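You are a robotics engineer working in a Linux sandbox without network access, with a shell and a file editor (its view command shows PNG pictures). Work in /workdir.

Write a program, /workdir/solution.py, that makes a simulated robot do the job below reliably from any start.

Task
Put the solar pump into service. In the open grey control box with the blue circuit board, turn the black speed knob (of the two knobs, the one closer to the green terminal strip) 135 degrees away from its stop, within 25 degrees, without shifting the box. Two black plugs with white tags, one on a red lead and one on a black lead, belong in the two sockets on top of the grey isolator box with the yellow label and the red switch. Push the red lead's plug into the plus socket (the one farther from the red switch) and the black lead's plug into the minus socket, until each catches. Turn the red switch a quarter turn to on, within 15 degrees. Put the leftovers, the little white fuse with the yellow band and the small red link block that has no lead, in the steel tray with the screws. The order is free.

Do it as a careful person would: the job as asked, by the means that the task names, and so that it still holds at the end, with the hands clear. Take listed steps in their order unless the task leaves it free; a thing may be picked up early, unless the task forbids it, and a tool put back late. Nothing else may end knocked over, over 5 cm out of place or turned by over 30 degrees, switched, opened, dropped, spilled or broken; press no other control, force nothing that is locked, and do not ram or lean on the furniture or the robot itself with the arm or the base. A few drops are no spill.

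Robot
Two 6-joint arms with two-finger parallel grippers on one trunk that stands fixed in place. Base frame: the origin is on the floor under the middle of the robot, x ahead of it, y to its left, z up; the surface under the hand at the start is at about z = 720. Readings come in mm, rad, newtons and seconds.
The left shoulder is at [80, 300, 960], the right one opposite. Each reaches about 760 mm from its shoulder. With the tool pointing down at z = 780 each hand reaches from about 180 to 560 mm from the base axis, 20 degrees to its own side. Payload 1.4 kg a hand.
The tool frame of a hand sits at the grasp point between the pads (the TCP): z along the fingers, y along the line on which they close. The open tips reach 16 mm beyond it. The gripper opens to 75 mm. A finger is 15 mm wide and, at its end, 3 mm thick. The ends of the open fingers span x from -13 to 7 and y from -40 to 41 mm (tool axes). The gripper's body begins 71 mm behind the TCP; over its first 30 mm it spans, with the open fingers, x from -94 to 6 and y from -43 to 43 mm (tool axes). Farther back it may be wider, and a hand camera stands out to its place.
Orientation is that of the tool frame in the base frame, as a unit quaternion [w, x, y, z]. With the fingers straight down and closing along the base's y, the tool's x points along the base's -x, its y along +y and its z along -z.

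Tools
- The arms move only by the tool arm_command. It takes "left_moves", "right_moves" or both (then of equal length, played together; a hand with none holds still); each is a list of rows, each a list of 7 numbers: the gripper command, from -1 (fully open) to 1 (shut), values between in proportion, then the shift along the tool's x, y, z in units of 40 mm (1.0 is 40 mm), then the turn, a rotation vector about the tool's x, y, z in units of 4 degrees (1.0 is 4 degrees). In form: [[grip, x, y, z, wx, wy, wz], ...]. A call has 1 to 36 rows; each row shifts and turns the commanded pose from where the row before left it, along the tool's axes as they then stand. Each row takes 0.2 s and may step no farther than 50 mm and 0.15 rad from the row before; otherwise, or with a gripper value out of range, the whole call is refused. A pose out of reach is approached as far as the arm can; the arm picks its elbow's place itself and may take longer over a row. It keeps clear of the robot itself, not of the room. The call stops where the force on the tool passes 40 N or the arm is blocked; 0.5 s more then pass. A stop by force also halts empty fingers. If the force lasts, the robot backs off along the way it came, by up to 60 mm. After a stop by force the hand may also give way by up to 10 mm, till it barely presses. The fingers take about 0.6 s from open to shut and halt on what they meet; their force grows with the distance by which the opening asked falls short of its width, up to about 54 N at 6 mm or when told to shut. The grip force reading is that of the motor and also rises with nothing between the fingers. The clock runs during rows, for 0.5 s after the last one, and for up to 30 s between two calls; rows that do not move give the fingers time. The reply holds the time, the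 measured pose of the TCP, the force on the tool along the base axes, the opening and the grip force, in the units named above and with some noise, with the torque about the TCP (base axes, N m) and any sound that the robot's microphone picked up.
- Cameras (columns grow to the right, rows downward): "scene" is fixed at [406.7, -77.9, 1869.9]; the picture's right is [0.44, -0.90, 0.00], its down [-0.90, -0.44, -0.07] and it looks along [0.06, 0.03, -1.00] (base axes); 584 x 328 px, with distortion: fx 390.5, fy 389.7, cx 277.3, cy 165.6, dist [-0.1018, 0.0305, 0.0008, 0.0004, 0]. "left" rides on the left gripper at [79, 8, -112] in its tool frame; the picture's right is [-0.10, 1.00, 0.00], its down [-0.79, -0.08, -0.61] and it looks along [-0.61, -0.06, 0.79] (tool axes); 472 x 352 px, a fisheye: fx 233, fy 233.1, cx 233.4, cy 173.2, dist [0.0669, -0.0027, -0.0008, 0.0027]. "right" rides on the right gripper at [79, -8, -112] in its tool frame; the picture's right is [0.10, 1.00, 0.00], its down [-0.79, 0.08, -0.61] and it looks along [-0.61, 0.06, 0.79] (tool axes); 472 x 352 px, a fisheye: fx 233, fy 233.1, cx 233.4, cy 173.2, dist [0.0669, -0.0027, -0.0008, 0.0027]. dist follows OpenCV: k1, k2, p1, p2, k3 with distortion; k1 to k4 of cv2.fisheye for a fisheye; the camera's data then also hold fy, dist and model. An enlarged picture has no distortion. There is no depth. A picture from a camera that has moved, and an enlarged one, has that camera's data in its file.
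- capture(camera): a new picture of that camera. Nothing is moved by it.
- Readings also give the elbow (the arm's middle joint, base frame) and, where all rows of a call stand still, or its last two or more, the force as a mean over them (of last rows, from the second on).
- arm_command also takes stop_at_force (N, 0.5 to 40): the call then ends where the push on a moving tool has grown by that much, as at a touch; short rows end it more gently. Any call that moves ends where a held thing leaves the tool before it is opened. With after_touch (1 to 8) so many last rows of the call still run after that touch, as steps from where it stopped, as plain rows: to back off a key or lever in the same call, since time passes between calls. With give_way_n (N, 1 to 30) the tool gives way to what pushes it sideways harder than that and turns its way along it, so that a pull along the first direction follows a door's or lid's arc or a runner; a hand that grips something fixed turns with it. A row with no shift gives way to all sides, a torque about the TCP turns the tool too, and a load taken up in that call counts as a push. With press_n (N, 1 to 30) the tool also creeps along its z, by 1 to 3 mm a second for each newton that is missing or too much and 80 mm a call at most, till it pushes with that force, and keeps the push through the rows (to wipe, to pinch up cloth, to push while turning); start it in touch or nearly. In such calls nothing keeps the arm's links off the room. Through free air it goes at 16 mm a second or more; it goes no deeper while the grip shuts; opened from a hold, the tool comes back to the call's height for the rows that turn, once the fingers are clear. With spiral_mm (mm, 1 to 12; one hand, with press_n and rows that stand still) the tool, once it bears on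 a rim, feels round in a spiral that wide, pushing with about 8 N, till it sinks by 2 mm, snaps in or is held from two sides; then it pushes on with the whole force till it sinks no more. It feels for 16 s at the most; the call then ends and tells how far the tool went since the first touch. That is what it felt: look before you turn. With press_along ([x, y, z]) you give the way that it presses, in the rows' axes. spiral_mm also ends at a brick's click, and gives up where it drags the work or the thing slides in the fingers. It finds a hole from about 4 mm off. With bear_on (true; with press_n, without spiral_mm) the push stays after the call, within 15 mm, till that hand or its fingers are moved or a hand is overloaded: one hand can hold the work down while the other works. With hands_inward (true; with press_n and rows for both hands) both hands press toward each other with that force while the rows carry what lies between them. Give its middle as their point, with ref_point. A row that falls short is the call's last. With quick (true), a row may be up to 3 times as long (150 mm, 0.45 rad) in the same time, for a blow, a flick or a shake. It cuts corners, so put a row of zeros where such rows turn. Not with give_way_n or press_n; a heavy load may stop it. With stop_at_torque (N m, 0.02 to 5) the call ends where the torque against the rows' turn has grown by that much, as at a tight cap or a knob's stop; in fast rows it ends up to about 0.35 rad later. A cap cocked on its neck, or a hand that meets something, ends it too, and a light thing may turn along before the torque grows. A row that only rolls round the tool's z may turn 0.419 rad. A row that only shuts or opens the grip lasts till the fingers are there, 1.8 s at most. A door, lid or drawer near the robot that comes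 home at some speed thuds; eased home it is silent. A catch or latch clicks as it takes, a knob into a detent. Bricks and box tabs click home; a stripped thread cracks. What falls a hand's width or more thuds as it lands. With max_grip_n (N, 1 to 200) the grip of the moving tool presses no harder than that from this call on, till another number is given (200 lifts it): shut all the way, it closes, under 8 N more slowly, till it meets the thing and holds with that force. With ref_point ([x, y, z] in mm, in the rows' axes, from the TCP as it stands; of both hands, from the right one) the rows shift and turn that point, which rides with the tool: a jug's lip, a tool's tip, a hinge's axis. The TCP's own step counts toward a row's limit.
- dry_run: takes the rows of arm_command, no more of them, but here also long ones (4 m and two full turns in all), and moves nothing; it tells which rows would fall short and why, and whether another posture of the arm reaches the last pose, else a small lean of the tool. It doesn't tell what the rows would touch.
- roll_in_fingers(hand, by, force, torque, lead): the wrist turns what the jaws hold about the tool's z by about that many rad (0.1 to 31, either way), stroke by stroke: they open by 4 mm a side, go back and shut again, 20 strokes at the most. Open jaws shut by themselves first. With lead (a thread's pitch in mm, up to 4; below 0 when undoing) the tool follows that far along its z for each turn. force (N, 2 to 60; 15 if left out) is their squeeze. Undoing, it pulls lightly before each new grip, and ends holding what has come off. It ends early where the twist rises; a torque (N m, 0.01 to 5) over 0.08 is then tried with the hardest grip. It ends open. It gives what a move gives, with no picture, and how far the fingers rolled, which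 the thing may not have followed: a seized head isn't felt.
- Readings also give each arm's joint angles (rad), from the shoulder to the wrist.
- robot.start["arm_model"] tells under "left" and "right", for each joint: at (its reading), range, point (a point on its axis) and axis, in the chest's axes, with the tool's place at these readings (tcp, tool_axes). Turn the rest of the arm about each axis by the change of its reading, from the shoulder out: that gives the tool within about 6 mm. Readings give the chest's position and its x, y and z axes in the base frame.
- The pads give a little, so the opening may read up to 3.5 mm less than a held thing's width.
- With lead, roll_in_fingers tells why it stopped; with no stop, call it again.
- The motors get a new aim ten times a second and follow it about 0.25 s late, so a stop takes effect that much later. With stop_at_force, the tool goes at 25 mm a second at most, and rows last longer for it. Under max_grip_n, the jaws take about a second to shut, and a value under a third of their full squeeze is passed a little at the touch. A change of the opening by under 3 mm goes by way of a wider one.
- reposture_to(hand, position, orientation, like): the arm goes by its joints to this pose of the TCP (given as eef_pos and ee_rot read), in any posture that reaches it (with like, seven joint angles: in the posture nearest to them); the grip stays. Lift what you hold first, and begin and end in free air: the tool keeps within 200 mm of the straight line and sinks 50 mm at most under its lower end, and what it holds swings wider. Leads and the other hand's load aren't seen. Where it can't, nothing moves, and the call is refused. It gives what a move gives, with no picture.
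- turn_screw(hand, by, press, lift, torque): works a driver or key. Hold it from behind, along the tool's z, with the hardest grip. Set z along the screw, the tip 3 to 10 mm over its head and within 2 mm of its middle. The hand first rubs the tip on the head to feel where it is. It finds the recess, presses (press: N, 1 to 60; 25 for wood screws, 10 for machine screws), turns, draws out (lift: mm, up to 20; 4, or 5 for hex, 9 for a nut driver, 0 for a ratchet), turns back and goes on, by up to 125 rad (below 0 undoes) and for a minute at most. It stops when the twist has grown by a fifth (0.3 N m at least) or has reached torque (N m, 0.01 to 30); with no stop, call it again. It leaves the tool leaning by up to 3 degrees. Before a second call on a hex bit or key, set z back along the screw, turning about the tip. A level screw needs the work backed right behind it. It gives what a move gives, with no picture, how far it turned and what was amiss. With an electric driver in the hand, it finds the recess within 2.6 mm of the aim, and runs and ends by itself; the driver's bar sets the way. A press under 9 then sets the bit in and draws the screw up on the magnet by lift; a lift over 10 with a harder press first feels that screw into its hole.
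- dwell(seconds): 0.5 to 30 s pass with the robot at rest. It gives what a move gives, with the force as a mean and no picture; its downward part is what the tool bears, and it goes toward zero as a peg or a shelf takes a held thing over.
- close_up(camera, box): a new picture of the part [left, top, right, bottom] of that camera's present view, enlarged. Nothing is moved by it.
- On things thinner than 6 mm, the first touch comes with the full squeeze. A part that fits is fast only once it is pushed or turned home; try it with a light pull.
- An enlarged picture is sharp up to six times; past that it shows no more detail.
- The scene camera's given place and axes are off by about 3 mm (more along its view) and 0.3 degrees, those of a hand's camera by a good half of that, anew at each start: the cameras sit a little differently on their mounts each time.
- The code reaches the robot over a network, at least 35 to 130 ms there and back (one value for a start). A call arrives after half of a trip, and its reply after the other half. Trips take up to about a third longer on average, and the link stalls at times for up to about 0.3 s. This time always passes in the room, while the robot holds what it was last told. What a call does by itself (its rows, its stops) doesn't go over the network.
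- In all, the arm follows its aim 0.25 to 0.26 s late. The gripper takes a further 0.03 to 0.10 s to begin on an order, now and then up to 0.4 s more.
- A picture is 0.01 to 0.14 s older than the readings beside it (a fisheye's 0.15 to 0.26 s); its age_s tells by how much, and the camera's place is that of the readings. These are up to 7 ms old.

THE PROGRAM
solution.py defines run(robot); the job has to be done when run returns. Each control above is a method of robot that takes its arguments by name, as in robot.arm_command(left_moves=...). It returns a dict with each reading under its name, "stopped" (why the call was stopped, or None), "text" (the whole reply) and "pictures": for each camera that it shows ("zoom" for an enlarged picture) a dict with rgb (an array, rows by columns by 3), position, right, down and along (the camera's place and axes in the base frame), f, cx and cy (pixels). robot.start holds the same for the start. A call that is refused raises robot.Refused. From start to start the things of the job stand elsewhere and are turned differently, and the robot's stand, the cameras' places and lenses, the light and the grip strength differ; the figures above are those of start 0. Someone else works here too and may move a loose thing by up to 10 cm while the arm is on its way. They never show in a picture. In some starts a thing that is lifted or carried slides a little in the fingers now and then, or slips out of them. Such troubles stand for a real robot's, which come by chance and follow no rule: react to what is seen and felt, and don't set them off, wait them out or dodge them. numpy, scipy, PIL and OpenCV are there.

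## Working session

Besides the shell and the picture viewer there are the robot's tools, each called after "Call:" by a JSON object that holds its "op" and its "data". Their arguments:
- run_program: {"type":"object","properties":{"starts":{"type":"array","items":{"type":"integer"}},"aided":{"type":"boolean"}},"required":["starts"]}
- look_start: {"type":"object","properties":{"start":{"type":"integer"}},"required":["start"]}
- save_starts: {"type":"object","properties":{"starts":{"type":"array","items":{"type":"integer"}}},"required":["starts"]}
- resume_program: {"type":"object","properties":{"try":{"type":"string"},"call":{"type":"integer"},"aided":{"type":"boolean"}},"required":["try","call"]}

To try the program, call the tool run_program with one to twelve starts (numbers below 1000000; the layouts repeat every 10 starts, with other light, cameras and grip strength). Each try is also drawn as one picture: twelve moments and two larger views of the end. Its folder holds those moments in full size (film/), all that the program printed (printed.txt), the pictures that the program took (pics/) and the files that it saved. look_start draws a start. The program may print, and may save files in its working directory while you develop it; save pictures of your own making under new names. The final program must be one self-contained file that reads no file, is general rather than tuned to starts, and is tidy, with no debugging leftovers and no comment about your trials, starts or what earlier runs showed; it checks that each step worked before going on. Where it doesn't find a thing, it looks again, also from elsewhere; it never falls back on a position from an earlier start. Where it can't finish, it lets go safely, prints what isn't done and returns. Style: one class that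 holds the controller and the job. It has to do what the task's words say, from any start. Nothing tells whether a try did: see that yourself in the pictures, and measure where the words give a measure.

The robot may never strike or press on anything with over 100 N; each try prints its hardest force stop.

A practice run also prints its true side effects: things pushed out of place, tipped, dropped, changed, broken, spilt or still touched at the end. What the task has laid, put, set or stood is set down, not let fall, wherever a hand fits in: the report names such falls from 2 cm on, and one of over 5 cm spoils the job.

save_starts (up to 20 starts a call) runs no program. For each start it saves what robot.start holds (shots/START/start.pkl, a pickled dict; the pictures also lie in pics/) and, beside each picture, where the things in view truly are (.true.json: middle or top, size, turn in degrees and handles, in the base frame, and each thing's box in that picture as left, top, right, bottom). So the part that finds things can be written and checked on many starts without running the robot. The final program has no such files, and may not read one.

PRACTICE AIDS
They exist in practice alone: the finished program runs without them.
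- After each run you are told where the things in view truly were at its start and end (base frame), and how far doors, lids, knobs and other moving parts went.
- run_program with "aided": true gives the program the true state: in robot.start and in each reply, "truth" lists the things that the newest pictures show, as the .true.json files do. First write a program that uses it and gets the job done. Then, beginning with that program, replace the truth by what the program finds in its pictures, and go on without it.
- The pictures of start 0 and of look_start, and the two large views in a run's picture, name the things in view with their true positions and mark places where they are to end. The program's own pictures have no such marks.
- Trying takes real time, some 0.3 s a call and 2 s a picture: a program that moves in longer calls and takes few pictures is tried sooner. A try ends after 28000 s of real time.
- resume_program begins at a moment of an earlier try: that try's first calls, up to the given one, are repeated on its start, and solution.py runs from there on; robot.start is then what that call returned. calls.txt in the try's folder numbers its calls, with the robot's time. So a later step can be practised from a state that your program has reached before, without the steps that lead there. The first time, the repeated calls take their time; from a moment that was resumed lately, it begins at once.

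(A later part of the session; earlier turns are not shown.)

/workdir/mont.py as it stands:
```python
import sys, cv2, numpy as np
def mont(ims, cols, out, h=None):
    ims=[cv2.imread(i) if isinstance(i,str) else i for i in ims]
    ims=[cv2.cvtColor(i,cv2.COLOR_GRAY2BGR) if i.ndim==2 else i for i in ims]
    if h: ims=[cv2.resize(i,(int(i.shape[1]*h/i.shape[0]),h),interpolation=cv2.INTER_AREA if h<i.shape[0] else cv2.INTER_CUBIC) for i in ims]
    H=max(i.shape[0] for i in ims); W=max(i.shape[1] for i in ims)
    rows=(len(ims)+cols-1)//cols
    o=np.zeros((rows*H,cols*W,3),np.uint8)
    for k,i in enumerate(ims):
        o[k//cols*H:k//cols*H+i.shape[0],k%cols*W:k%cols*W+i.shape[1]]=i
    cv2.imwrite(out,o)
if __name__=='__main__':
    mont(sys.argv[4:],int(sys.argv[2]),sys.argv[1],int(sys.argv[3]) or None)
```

Call:
{"op": "resume_program", "data": {"try": "runs/008_start1", "call": 237, "aided": true}}

```text
start 1: the program ran to its end; ended at 366 s after 59 calls; force stops 1, the hardest at 40 N; side effects: none; picture: runs/009_start1/film.png
truly, at the start (base frame, mm): plus array plug middle [469.0, -21.0, 729.0], turned 0.0 degrees; array isolator box middle [730.0, -230.0, 780.0], turned -90.0 degrees; minus array plug middle [501.0, 220.0, 729.0], turned 171.0 degrees; isolator switch middle [715.0, -278.0, 794.0], turned to 0.0 degrees (shut 0.0, open 90.0); yellow-banded suspect fuse middle [410.0, -25.0, 725.0], turned -167.0 degrees; screw tray middle [222.0, -135.0, 728.0], turned -124.0 degrees; tank sensor link middle [264.0, -30.0, 727.0], turned -90.0 degrees; knurled cover screw middle [229.0, -144.0, 728.0], turned -76.0 degrees; knurled cover screw middle [210.0, -131.0, 728.0], turned -76.0 degrees; knurled cover screw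 middle [248.0, -157.0, 728.0], turned -76.0 degrees; knurled cover screw middle [190.0, -118.0, 728.0], turned -76.0 degrees; black array lead middle [467.0, 582.0, 723.0]; battery gland nut middle [559.0, 366.0, 767.0], turned to 0.0 degrees (shut 0.0, open 180.0); solar gland nut middle [552.0, 342.0, 767.0], turned to 0.0 degrees (shut 0.0, open 180.0); pump gland nut middle [542.0, 308.0, 767.0], turned to 0.0 degrees (shut 0.0, open 180.0); sensor gland nut middle [539.0, 276.0, 767.0], turned to 0.0 degrees (shut 0.0, open 180.0)
truly, at the end (base frame, mm): speed knob middle [642.0, 239.0, 773.0], turned to 109.9 degrees (shut 0.0, open 270.0); plus array plug middle [756.0, -95.0, 756.0], turned 30.0 degrees; array isolator box middle [730.0, -230.0, 780.0], turned -90.0 degrees; minus array plug middle [501.0, 220.0, 729.0], turned 171.0 degrees; isolator switch middle [716.0, -279.0, 794.0], turned to 90.0 degrees (shut 0.0, open 90.0); yellow-banded suspect fuse middle [410.0, -25.0, 725.0], turned -167.0 degrees; screw tray middle [222.0, -135.0, 728.0], turned -124.0 degrees; tank sensor link middle [264.0, -30.0, 727.0], turned -90.0 degrees; red array lead middle [622.0, -280.0, 748.0]; fuse carrier middle [748.0, -175.0, 799.0], turned -90.0 degrees; terminal screwdriver middle [631.0, -189.0, 732.0], turned -18.0 degrees; black test lead middle [705.0, -396.0, 727.0]; black test probe middle [692.0, -448.0, 726.0], turned -90.0 degrees; P+ fork lug middle [527.0, -146.0, 723.0], turned -155.0 degrees; red test probe middle [692.0, -492.0, 726.0], turned -90.0 degrees; spare cartridge fuse middle [909.0, -320.0, 725.0], turned -98.0 degrees
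truly, parts that move: isolator switch turns from 0 (shut) to 90 (open) degrees: 0 at the start, 0 to 90 on the way, 90 at the end; battery gland nut turns from 0 (shut) to 180 (open) degrees: 0 at the start, 0 to 0 on the way, 0 at the end; solar gland nut turns from 0 (shut) to 180 (open) degrees: 0 at the start, 0 to 0 on the way, 0 at the end; pump gland nut turns from 0 (shut) to 180 (open) degrees: 0 at the start, 0 to 0 on the way, 0 at the end; sensor gland nut turns from 0 (shut) to 180 (open) degrees: 0 at the start, 0 to 0 on the way, 0 at the end; speed knob turns from 0 (shut) to 270 (open) degrees: 0 at the start, 0 to 109.9 on the way, 109.9 at the end; TANK terminal screw turns from 0 (shut) to 360 (open) degrees: 0 at the start, 0 to 0 on the way, 0 at the end; COM2 terminal screw turns from 0 (shut) to 360 (open) degrees: 0 at the start, 0 to 0 on the way, 0 at the end
```

```bash
cd /workdir; R=$(ls -d runs/* | tail -1); cat $R/log.txt | cut -c1-330 | sed 's/  */ /g' | grep -v "^[0-9]* True"; python3 mont.py v/a.png 4 360 $(ls $R/pics/*zoom.png | tail -7) $R/film/11*.png
```

```text
239 lead [-0.09 0.55 -0.37 -0.83 0.24 -0.05] need [ 0.07 0.02 0.02 -0.46 -0.06 0.09] aim [ 0.19 0.57 -0.34 -1.29 -0.24 0.26] moved [ 0.11 0. 0. -0.46 -0.52 0. ] 1.3
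240 lead [ 0.08 0.57 -0.34 -0.83 0.27 0.26] need [-0.01 -0.07 0.09 -0.02 0.42 0.13] aim [ 0.06 -0.44 0.36 -0.85 0.69 0.39] moved [0.11 0. 0.11 0. 0.52 0.11] 0.9
241 lead [-0.05 -0.44 0.24 -0.85 0.18 0.27] need [-0.07 -0.03 0. 0.03 0.05 0.05] aim [-0.19 -0.47 0.24 -0.82 0.23 0.32] moved [-0.23 0. 0.11 0. 0. 0. ] 0.9
242 lead [ 0.04 -0.47 0.13 -0.82 0.23 0.32] need [ 0.02 -0.02 -0.09 0.06 -0.1 -0.06] aim [ 0.06 -0.5 -0.36 0.29 -0.28 0.26] moved [ 0.23 0. -0.11 0.4 0. 0.17] 2.7
243 lead [-0.17 -0.5 -0.24 -0.11 -0.28 0.09] need [-0.07 -0.06 -0.07 -0.32 -0.07 -0.2 ] aim [-0.23 -0.56 -0.32 -0.55 -0.35 -0.37] moved [-0.11 0. 0. 0. -0.23 -0.29] 2.6
244 lead [-0.12 -0.56 -0.32 -0.55 -0.12 -0.08] need [-0.01 -0.05 0.07 -0.59 0.18 0.1 ] aim [-0.13 -0.61 0.34 -1.15 0.36 0.27] moved [ 0. 0. 0.17 -0.23 0.29 0.17] 2.7
246 plus array plug [685.0, -148.0, 841.0] 108.0 1 None
246 right [ 672.1 -154.1 829.8] z [0.9, 0.213, -0.38] F [1.7, 0.2, -0.8] w 15.7
247 >> arm_command the right tool went since the first touch: [1.3, -0.3, -0.1]
247 ['right_joint angles: [0.222, 1.094, 0.0, 1.478, -0.768, 1.55, -0.051]', 'right_elbow: [308.0, -244.0, 1081.2]', "right joints allow a turn about the tool's z of: [2.094, -1.92]", 'the right tool went since the first touch: [1.3, -0.3, -0.1]', 'chest position: [-0.1, 0.1, 960.0]', 'chest axes: [[1.0, 0.0, 0.0001], [0.0, 1.0,
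247 right [ 695.5 -150.7 810.3] z [0.949, 0.225, -0.219] F [-1.0, 0.5, 5.8] w 15.7
248 plus array plug [707.0, -144.0, 825.0] 108.0 9 None
250 right [ 722.1 -145.2 804.5] z [0.969, 0.23, -0.094] F [-17.1, -2.5, 28.5] w 15.7
251 plus array plug [732.0, -138.0, 825.0] 108.0 17 None
253 pull right [ 722.2 -145.1 805. ] z [0.968, 0.232, -0.093] F [-12.6, -1.5, 24.8] w 15.7
254 pull right [ 722.5 -145.1 805.4] z [0.968, 0.232, -0.093] F [-8.6, -1.4, 18.7] w 15.7
257 >> arm_command stops so far: 1 | stopped in row 5 (right hand): the arm was blocked (hand on something outside); the commanded pose is now the measured one
258 plus array plug [756.0, -95.0, 756.0] 30.0 55 None
260 saved in
261 >> arm_command stops so far: 1
262 >> arm_command stops so far: 1
263 >> arm_command stops so far: 1
264 >> arm_command stops so far: 1
265 >> arm_command stops so far: 1
266 >> arm_command stops so far: 1
267 >> arm_command stops so far: 1
267 lead [ 0.3 -2.77 6.38 -4.5 -0.07 0.74] need [ 0.07 -3.56 7.23 -5.04 -0.37 0.5 ] aim [ 0.37 -6.33 13.61 -9.54 -0.55 1.24] moved [ 0. -3.72 8.25 -6.19 -0.11 0.46] 3.3
268 >> arm_command stops so far: 1
268 lead [ 0.37 -2.61 5.36 -3.35 -0.44 0.78] need [ 0.09 0.38 -1.57 1.42 -0.24 -0.12] aim [ 0.45 0.76 -1.84 1.64 -0.67 -0.29] moved [ 0.11 3.38 -7.68 5.67 -0.11 -0.29] 2.9
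269 >> arm_command stops so far: 1
269 lead [ 0.34 -2.62 5.84 -4.03 -0.56 -0.01] need [ 0.03 -2.99 6.01 -4.24 -0.1 0.24] aim [ 0.37 -5.61 11.85 -8.27 -0.66 0.41] moved [ 0. -2.86 6.59 -4.87 0. 0. ] 3.0
270 >> arm_command stops so far: 1
270 lead [ 0.37 -2.75 5.26 -3.4 -0.66 0.41] need [-0. -0.13 -0.39 0.48 -0.23 0.27] aim [ 0.37 -2.88 -0.65 0.71 -0.89 0.68] moved [ 0.23 1.38 -7.79 5.79 -0.17 0.11] 21.8
271 >> arm_command stops so far: 2, the hardest at 40 N | stopped in row 2 (right hand): the force on the tool passed its limit at 40 N (the readings are from after the stop); the commanded pose is now the measured one
271 lead [ 0.14 -4.25 7.14 -5.08 -0.72 0.57] need [-0.2 -1.43 7.24 -5.07 0.14 0.2 ] aim [-0.28 -1.91 7.76 -5.11 0.15 0.17] moved [-0.23 -2.06 8.19 -5.39 0.17 0.17] 1.9
272 >> arm_command stops so far: 2, the hardest at 40 N
272 lead [-0.05 0.16 -0.43 0.28 -0.02 -0. ] need [ 0.04 0.36 -0.33 -0.16 -0.08 0.01] aim [-0.01 0.73 -0.76 -0.39 -0.26 0.01] moved [ 0. 0.46 -1.38 0. 0. 0. ] 6.2
274 >> arm_command stops so far: 2, the hardest at 40 N
274 9.9
275 >> arm_command stops so far: 2, the hardest at 40 N
276 r=10 5.7 [0.58, 0.18, -0.22] [7. 3.9] right [ 707.6 -276. 812.4] z [0.693, 0.028, -0.72] F [7.8, -0.3, -0.6] w 10.4
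277 >> arm_command stops so far: 2, the hardest at 40 N
278 r=20 15.1 [0.67, -0.1, -0.14] [7.5 3.4] right [ 707.4 -275.4 812.8] z [0.692, 0.049, -0.72] F [4.9, -1.9, 1.2] w 11.7
279 >> arm_command stops so far: 2, the hardest at 40 N
280 r=30 24.0 [0.56, 0.01, -0.09] [8.4 3.2] right [ 707.3 -274.5 813.4] z [0.694, 0.061, -0.717] F [-0.2, -0.7, 0.2] w 13.0
281 >> arm_command stops so far: 2, the hardest at 40 N
282 r=40 33.5 [0.56, 0.19, -0.09] [9.5 3.2] right [ 707.1 -273.5 814. ] z [0.69, 0.078, -0.72] F [5.3, 0.4, 1.5] w 13.8
283 >> arm_command stops so far: 2, the hardest at 40 N
284 r=50 44.2 [0.46, 0.24, -0.05] [9.8 2.9] right [ 706.1 -272.8 814.1] z [0.687, 0.09, -0.722] F [6.2, 1.5, 0.7] w 14.2
285 >> arm_command stops so far: 2, the hardest at 40 N
286 r=60 56.1 [0.38, 0.36, -0.09] [10.4 2.4] right [ 704.8 -272.2 814.4] z [0.682, 0.1, -0.724] F [6.1, 0.9, 1.2] w 14.7
287 >> arm_command stops so far: 2, the hardest at 40 N
288 r=70 68.6 [0.36, 0.15, -0.05] [9.2 2.4] right [ 703.8 -273.8 814.1] z [0.675, 0.109, -0.73] F [2.6, 0.8, 1.2] w 14.9
289 >> arm_command stops so far: 2, the hardest at 40 N
290 r=80 84.3 [0.21, 0.19, 0.02] [9.5 1.8] right [ 702. -273.4 813.8] z [0.664, 0.117, -0.739] F [3.9, 1.5, 2.8] w 14.9
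291 >> arm_command heard: click | stops so far: 2, the hardest at 40 N
292 r=90 90.0 [0.52, 0.24, -0.62] [9.4 4.8] right [ 701.3 -273.4 813.3] z [0.669, 0.121, -0.733] F [-1.4, 2.0, 2.4] w 15.2
294 >> arm_command stops so far: 2, the hardest at 40 N
295 >> arm_command stops so far: 2, the hardest at 40 N
296 isolator switch [716.0, -279.0, 794.0] None None 90.0
```

View /workdir/v/a.png

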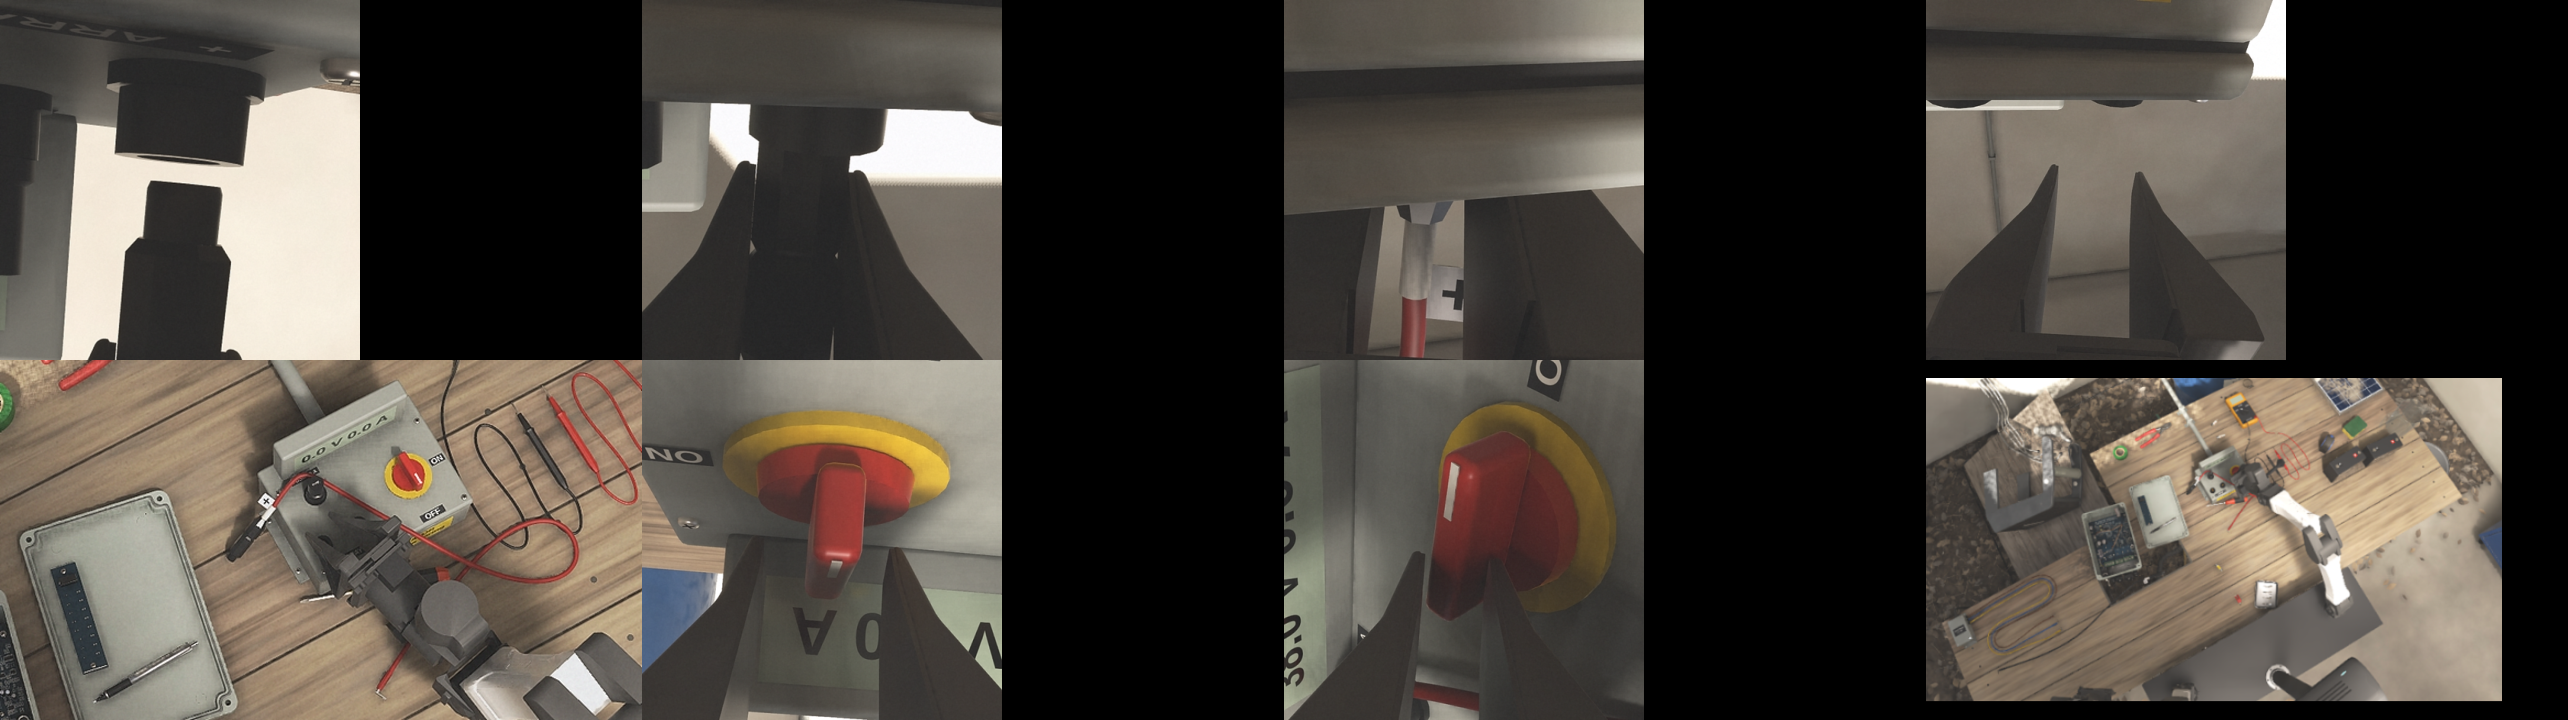

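```bash
cd /workdir && ls && ls runs && wc -l src/*.py harness.py solution.py && cat src/00_head.py src/10_core.py
```

```text
__pycache__
an1.py
an2.py
ba.py
ba2.py
ba3.py
build.sh
dev.py
harness.py
job.py
kin.py
mont.py
pics
reg.py
runs
shots
solution.py
src
start0
t1.py
v
002_start0
003_start2
003_start3
004_start0
004_start4
005_start0
006_start1
007_start1
008_start1
009_start1
  102 src/00_head.py
  209 src/10_core.py
  239 src/20_cam.py
   54 harness.py
   26 solution.py
  630 total
"""Puts the solar pump into service: leftovers in the tray, knob set, plugs in, isolator on.

Lengths are in mm and angles in degrees, except joint angles (rad). Poses are 4x4 matrices in the
base frame. The arms' readings are corrected by a model that is fitted to the cameras' pictures.
"""
from types import SimpleNamespace as Record

import cv2
import numpy as np
from scipy import sparse
from scipy.spatial.transform import Rotation

HANDS = ("left", "right")
SIDE = {"left": 1, "right": -1}
JOINTS = [0, 1, 3, 4, 5, 6]
UP = np.array([0.0, 0.0, 1.0])
BENCH_HEIGHT = 720.0
BENCH_AREA = (130, 860, -560, 620)
FINGER_TIP = 16.0
FULL_OPENING = 75.0
LINK_MASSES = (0.0, 1.2, 1.0, 0.45, 0.4, 0.7)

# Expected spread of the unknowns: the scene camera's turn and shift and the bench's height; for each
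# arm its joint offsets, joint sag, base turn and shift and camera turn and shift; for each picture
# the play in the joints.
ROOM_SPREAD = np.r_[np.radians([0.3] * 3), 3, 3, 5, 6]
ARM_SPREAD = np.r_[np.radians([1, 1.5, 1.5, 3, 3, 3] + [0.15] * 6 + [0.4] * 3), [7] * 3,
                   np.radians([0.17] * 3), [1.7] * 3]
PLAY_SPREAD = np.radians([0.15] * 6)


class Trouble(Exception):
    """A step could not be done."""


def unit(vector):
    return vector / np.linalg.norm(vector, axis=-1, keepdims=True)


def rotation(vector):
    return cv2.Rodrigues(np.array(vector, float))[0]


def rotation_vector(matrix):
    return Rotation.from_matrix(matrix).as_rotvec()


def about(axis, degrees):
    return rotation(np.radians(degrees) * np.eye(3)["xyz".index(axis)])


def heading(degrees):
    return np.array([np.cos(np.radians(degrees)), np.sin(np.radians(degrees)), 0.0])


def bearing(vector):
    return np.degrees(np.arctan2(vector[1], vector[0]))


def wrap(degrees, period=360.0):
    return (degrees + period / 2) % period - period / 2


def pose(position=(0, 0, 0), axes=np.eye(3)):
    result = np.eye(4)
    result[:3, :3], result[:3, 3] = axes, position
    return result


def shifted(frame, shift):
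    return pose(frame[:3, 3] + shift, frame[:3, :3])


def carry(frame, points):
    return np.asarray(points) @ frame[:3, :3].T + frame[:3, 3]


def pointing(azimuth, tilt, roll=0.0):
    """Tool axes: fingers down, swung out by tilt toward azimuth, then rolled."""
    return about("z", azimuth) @ about("y", -tilt) @ np.diag([-1.0, 1.0, -1.0]) @ about("z", roll)


def blend(first, second, share):
    swing = rotation_vector(second[:3, :3] @ first[:3, :3].T)
    return pose(first[:3, 3] + share * (second[:3, 3] - first[:3, 3]), rotation(share * swing) @ first[:3, :3])


def gap(first, second):
    """Distance and angle between two poses."""
    return (np.linalg.norm(first[:3, 3] - second[:3, 3]),
            np.degrees(np.linalg.norm(rotation_vector(first[:3, :3] @ second[:3, :3].T))))


def blur(image, sigma):
    return cv2.GaussianBlur(image, (0, 0), sigma)


def local_mean(image, valid, sigma):
    weight = valid.astype(np.float32)
    return blur(image * weight, sigma) / (blur(weight, sigma) + 1e-6)


class PumpJob:
    """The controller and the job."""

    def __init__(self, robot):
        self.robot = robot
        self.reading = robot.start
        self.lenses = robot.start["pictures"]
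        self.arms = {hand: self.read_arm_model(hand) for hand in HANDS}
        self.room = np.zeros(len(ROOM_SPREAD))
        self.views = []
        self.pairs = np.zeros((0, 8))
        self.places = {}

    # ---------------------------------------------------------------- arm model

    def read_arm_model(self, hand):
        start, lens = self.robot.start, self.lenses[hand]
        model = start["arm_model"][hand]
        chest = pose(start["chest position"], np.transpose(start["chest axes"]))
        tool = pose(model["tcp"], Rotation.from_matrix(np.transpose(model["tool_axes"])).as_matrix())
        return Record(zero=np.array(model["at"])[JOINTS], limits=np.array(model["range"])[JOINTS],
                      points=carry(chest, np.array(model["point"])[JOINTS]),
                      axes=unit(np.array(model["axis"])[JOINTS] @ chest[:3, :3].T), tool=chest @ tool,
                      mount=np.linalg.inv(chest @ tool) @ self.lens_pose(lens), errors=np.zeros(len(ARM_SPREAD)),
                      aim=self.read_pose(hand), grip=-1.0, band=np.radians([0.2, 0.62, 0.45, 0.38, 0.3, 0.28]))

    def joints(self, hand):
        return np.array(self.reading[hand + "_joint angles"])[JOINTS]

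    def read_pose(self, hand):
        w, x, y, z = self.reading[hand + "_ee_rot"]
        return pose(self.reading[hand + "_eef_pos"], Rotation.from_quat([x, y, z, w]).as_matrix())

    def chain(self, hand, joints, base=np.eye(4)):
        """The tool's pose, and a point on and the direction of each joint's axis."""
        arm = self.arms[hand]
        turn, shift = base[:3, :3], base[:3, 3]
        points, axes = np.empty((6, 3)), np.empty((6, 3))
        for i in range(6):
            points[i], axes[i] = turn @ arm.points[i] + shift, turn @ arm.axes[i]
            turn = turn @ rotation(arm.axes[i] * (joints[i] - arm.zero[i]))
            shift = points[i] - turn @ arm.points[i]
        return pose(shift, turn) @ arm.tool, points, axes

    def weight_torques(self, hand, joints):
        tool, points, axes = self.chain(hand, joints)
        middles = np.array([points[0], (points[1] + points[2]) / 2, (points[2] + points[3]) / 2, points[4],
                            points[5], carry(tool, [10, 0, -110])])
        masses = np.array(LINK_MASSES)
        levers = np.cumsum((middles * masses[:, None])[::-1], 0)[::-1] - points * np.cumsum(masses[::-1])[::-1, None]
        return 9.81e-3 * (levers[:, 0] * axes[:, 1] - levers[:, 1] * axes[:, 0])

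    def true_chain(self, hand, joints, play=0.0):
        """As chain, with the arm's errors as they have been fitted."""
        arm = self.arms[hand]
        tilt = rotation(arm.errors[12:15])
        base = pose(arm.points[0] - tilt @ arm.points[0] + arm.errors[15:18], tilt)
        bend = arm.errors[:6] + arm.errors[6:12] * self.weight_torques(hand, joints)
        return self.chain(hand, joints + bend + play, base)

    def tool(self, hand):
        """Where the tool truly is."""
        joints = self.joints(hand)
        return self.true_chain(hand, joints)[0] @ np.linalg.inv(self.chain(hand, joints)[0]) @ self.read_pose(hand)

    def solve(self, hand, goal, seed=None, margin=0.03, model=None):
        """Joint angles that bring the tool to goal, and by how much they miss it."""
        arm, model = self.arms[hand], model or self.true_chain
        low, high = arm.limits[:, 0] + margin, arm.limits[:, 1] - margin
        low[2] = max(low[2], 0.3 + 2 * margin)
        if seed is None:
            out = goal[:3, 3] - 150 * goal[:3, 2] - arm.points[0]
            seed = np.array([np.radians(bearing(out)) * arm.axes[0, 2], 0.6, 1.5, 0.6, 1.57, 0.0])
        joints = np.array(seed)
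        for _ in range(40):
            tool, points, axes = model(hand, joints)
            miss = np.r_[goal[:3, 3] - tool[:3, 3], 200 * rotation_vector(goal[:3, :3] @ tool[:3, :3].T)]
            slopes = np.vstack([np.cross(axes, tool[:3, 3] - points).T, 200 * axes.T])
            step = np.linalg.solve(slopes.T @ slopes + 30 * np.eye(6), slopes.T @ miss)
            stuck = (joints <= low) & (step < 0) | (joints >= high) & (step > 0)
            if stuck.any():
                slopes[:, stuck] = 0
                step = np.linalg.solve(slopes.T @ slopes + 30 * np.eye(6), slopes.T @ miss)
            if np.abs(step).max() < 5e-5:
                break
            joints = np.clip(joints + step * min(1.0, 0.5 / np.abs(step).max()), low, high)
        return joints, np.linalg.norm(miss)

    def reaches(self, hand, *goals, margin=0.08):
        return all(self.solve(hand, goal, margin=margin)[1] < 1 for goal in goals)

    def outward(self, hand, point):
        """The azimuth of a point as seen from the arm's shoulder."""
        return bearing(point - self.arms[hand].points[0])

    @property
    def bench(self):
        return BENCH_HEIGHT + self.room[6]

    # ---------------------------------------------------------------- motion

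    def call(self, control, **arguments):
        reply = getattr(self.robot, control)(**arguments)
        if "left_eef_pos" in reply:
            self.reading = reply
        return reply

    def send(self, hand, aims, rest=1, **options):
        """Plays a list of commanded poses. Returns why the robot stopped, or None."""
        arm, rows = self.arms[hand], []
        for aim in aims:
            distance, angle = gap(arm.aim, aim)
            count = int(max(distance / 45, angle / 8)) + 1
            for between in [blend(arm.aim, aim, (i + 1) / count) for i in range(count)]:
                step = np.linalg.inv(arm.aim) @ between
                rows.append([arm.grip, *step[:3, 3] / 40, *np.degrees(rotation_vector(step[:3, :3])) / 4])
                arm.aim = between
        rows = np.array(rows + [[arm.grip] + [0] * 6] * rest, float).tolist()
        for first in range(0, len(rows), 36):
            reply = self.call("arm_command", **{hand + "_moves": rows[first:first + 36]}, **options)
            if reply["stopped"] or "press_n" in options:
                arm.aim = self.read_pose(hand)
            if reply["stopped"]:
                return reply["stopped"]
        return None

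    def aimed_joints(self, hand):
        return self.solve(hand, self.arms[hand].aim, self.joints(hand), margin=0.0, model=self.chain)[0]

    def follow(self, hand, path, **options):
        """Takes the joints along a path, each aimed ahead by the dead band of its friction."""
        arm = self.arms[hand]
        before = self.joints(hand)
        lead = np.clip(self.aimed_joints(hand) - before, -arm.band, arm.band)
        aims = []
        for joints in path:
            lead = np.clip(lead + 4 * (joints - before), -arm.band, arm.band)
            aims.append(self.chain(hand, np.clip(joints + lead, *arm.limits.T))[0])
            before = joints
        return self.send(hand, aims, **options)

    def line(self, hand, *goals, step=15.0, **options):
        """Moves the tool along straight lines, by step mm a row."""
        here, joints, path = self.tool(hand), self.joints(hand), []
        for goal in goals:
            distance, angle = gap(here, goal)
            count = int(max(distance, 4 * angle) / step) + 1
            for i in range(count):
                joints = self.solve(hand, blend(here, goal, (i + 1) / count), joints)[0]
                path.append(joints)
            here = goal
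        return self.follow(hand, path, **options)

    def swing(self, hand, goal, step=35.0):
        """Moves the tool along a straight line while the wrist turns the way its joints allow."""
        here, first, last = self.tool(hand), self.joints(hand), self.solve(hand, goal)[0]
        count = int(max(gap(here, goal)[0], 270 * np.abs(last - first).max()) / step) + 1
        path = []
        for share in np.arange(1, count + 1) / count:
            seed = first + share * (last - first)
            between = pose(blend(here, goal, share)[:3, 3], self.true_chain(hand, seed)[0][:3, :3])
            path.append(self.solve(hand, between, seed)[0])
        if self.follow(hand, path) or gap(self.tool(hand), goal)[0] > 30:
            raise Trouble(f"the {hand} arm was held up")

    def settle(self, hand, goal, tolerance=0.8, tries=6):
        """Nudges the joints until the tool is within tolerance of goal. Returns the distance left."""
        arm = self.arms[hand]
        for _ in range(tries):
            here, joints = self.tool(hand), self.joints(hand)
            distance, angle = gap(here, goal)
            if distance < tolerance and angle < 1.5:
                break
            model = self.true_chain(hand, joints)[0]
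            need = self.solve(hand, goal @ np.linalg.inv(here) @ model, joints)[0] - joints
            lead = self.aimed_joints(hand) - joints
            turning_back = (lead * np.sign(need) < 0.5 * arm.band) & (np.abs(need) > 0.001)
            lead = np.where(turning_back, 0.6 * arm.band * np.sign(need), lead)
            self.send(hand, [self.chain(hand, np.clip(joints + need + lead, *arm.limits.T))[0]])
        return gap(self.tool(hand), goal)[0]

    def open_to(self, hand, width):
        self.arms[hand].grip = float(1 - 2 * width / FULL_OPENING)
        self.send(hand, [])

    def close(self, hand, force):
        """Shuts the fingers with a force in N and returns the opening that is left."""
        self.arms[hand].grip = 1.0
        self.send(hand, [], rest=6, max_grip_n=force)
        return self.opening(hand)

    def opening(self, hand):
        return self.reading[hand + "_grip_width"]

    def travel(self, hand, goal, height=150.0):
        """Goes to goal by a way that keeps the tool at least height over the bench."""
        here, level = self.tool(hand), self.bench + height
        if here[2, 3] < level - 5:
            self.line(hand, shifted(here, (level - here[2, 3]) * UP), step=20)
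        self.swing(hand, shifted(goal, max(0.0, level - goal[2, 3]) * UP))
        if goal[2, 3] < level:
            self.line(hand, goal, step=20)

    def park(self, hand):
        shoulder = self.arms[hand].points[0]
        spot = np.r_[shoulder[:2], self.bench + 280] + 230 * heading(60 * SIDE[hand])
        if np.linalg.norm(self.tool(hand)[:3, 3] - spot) > 20:
            self.travel(hand, pose(spot, pointing(60 * SIDE[hand], 0)), 200)
```

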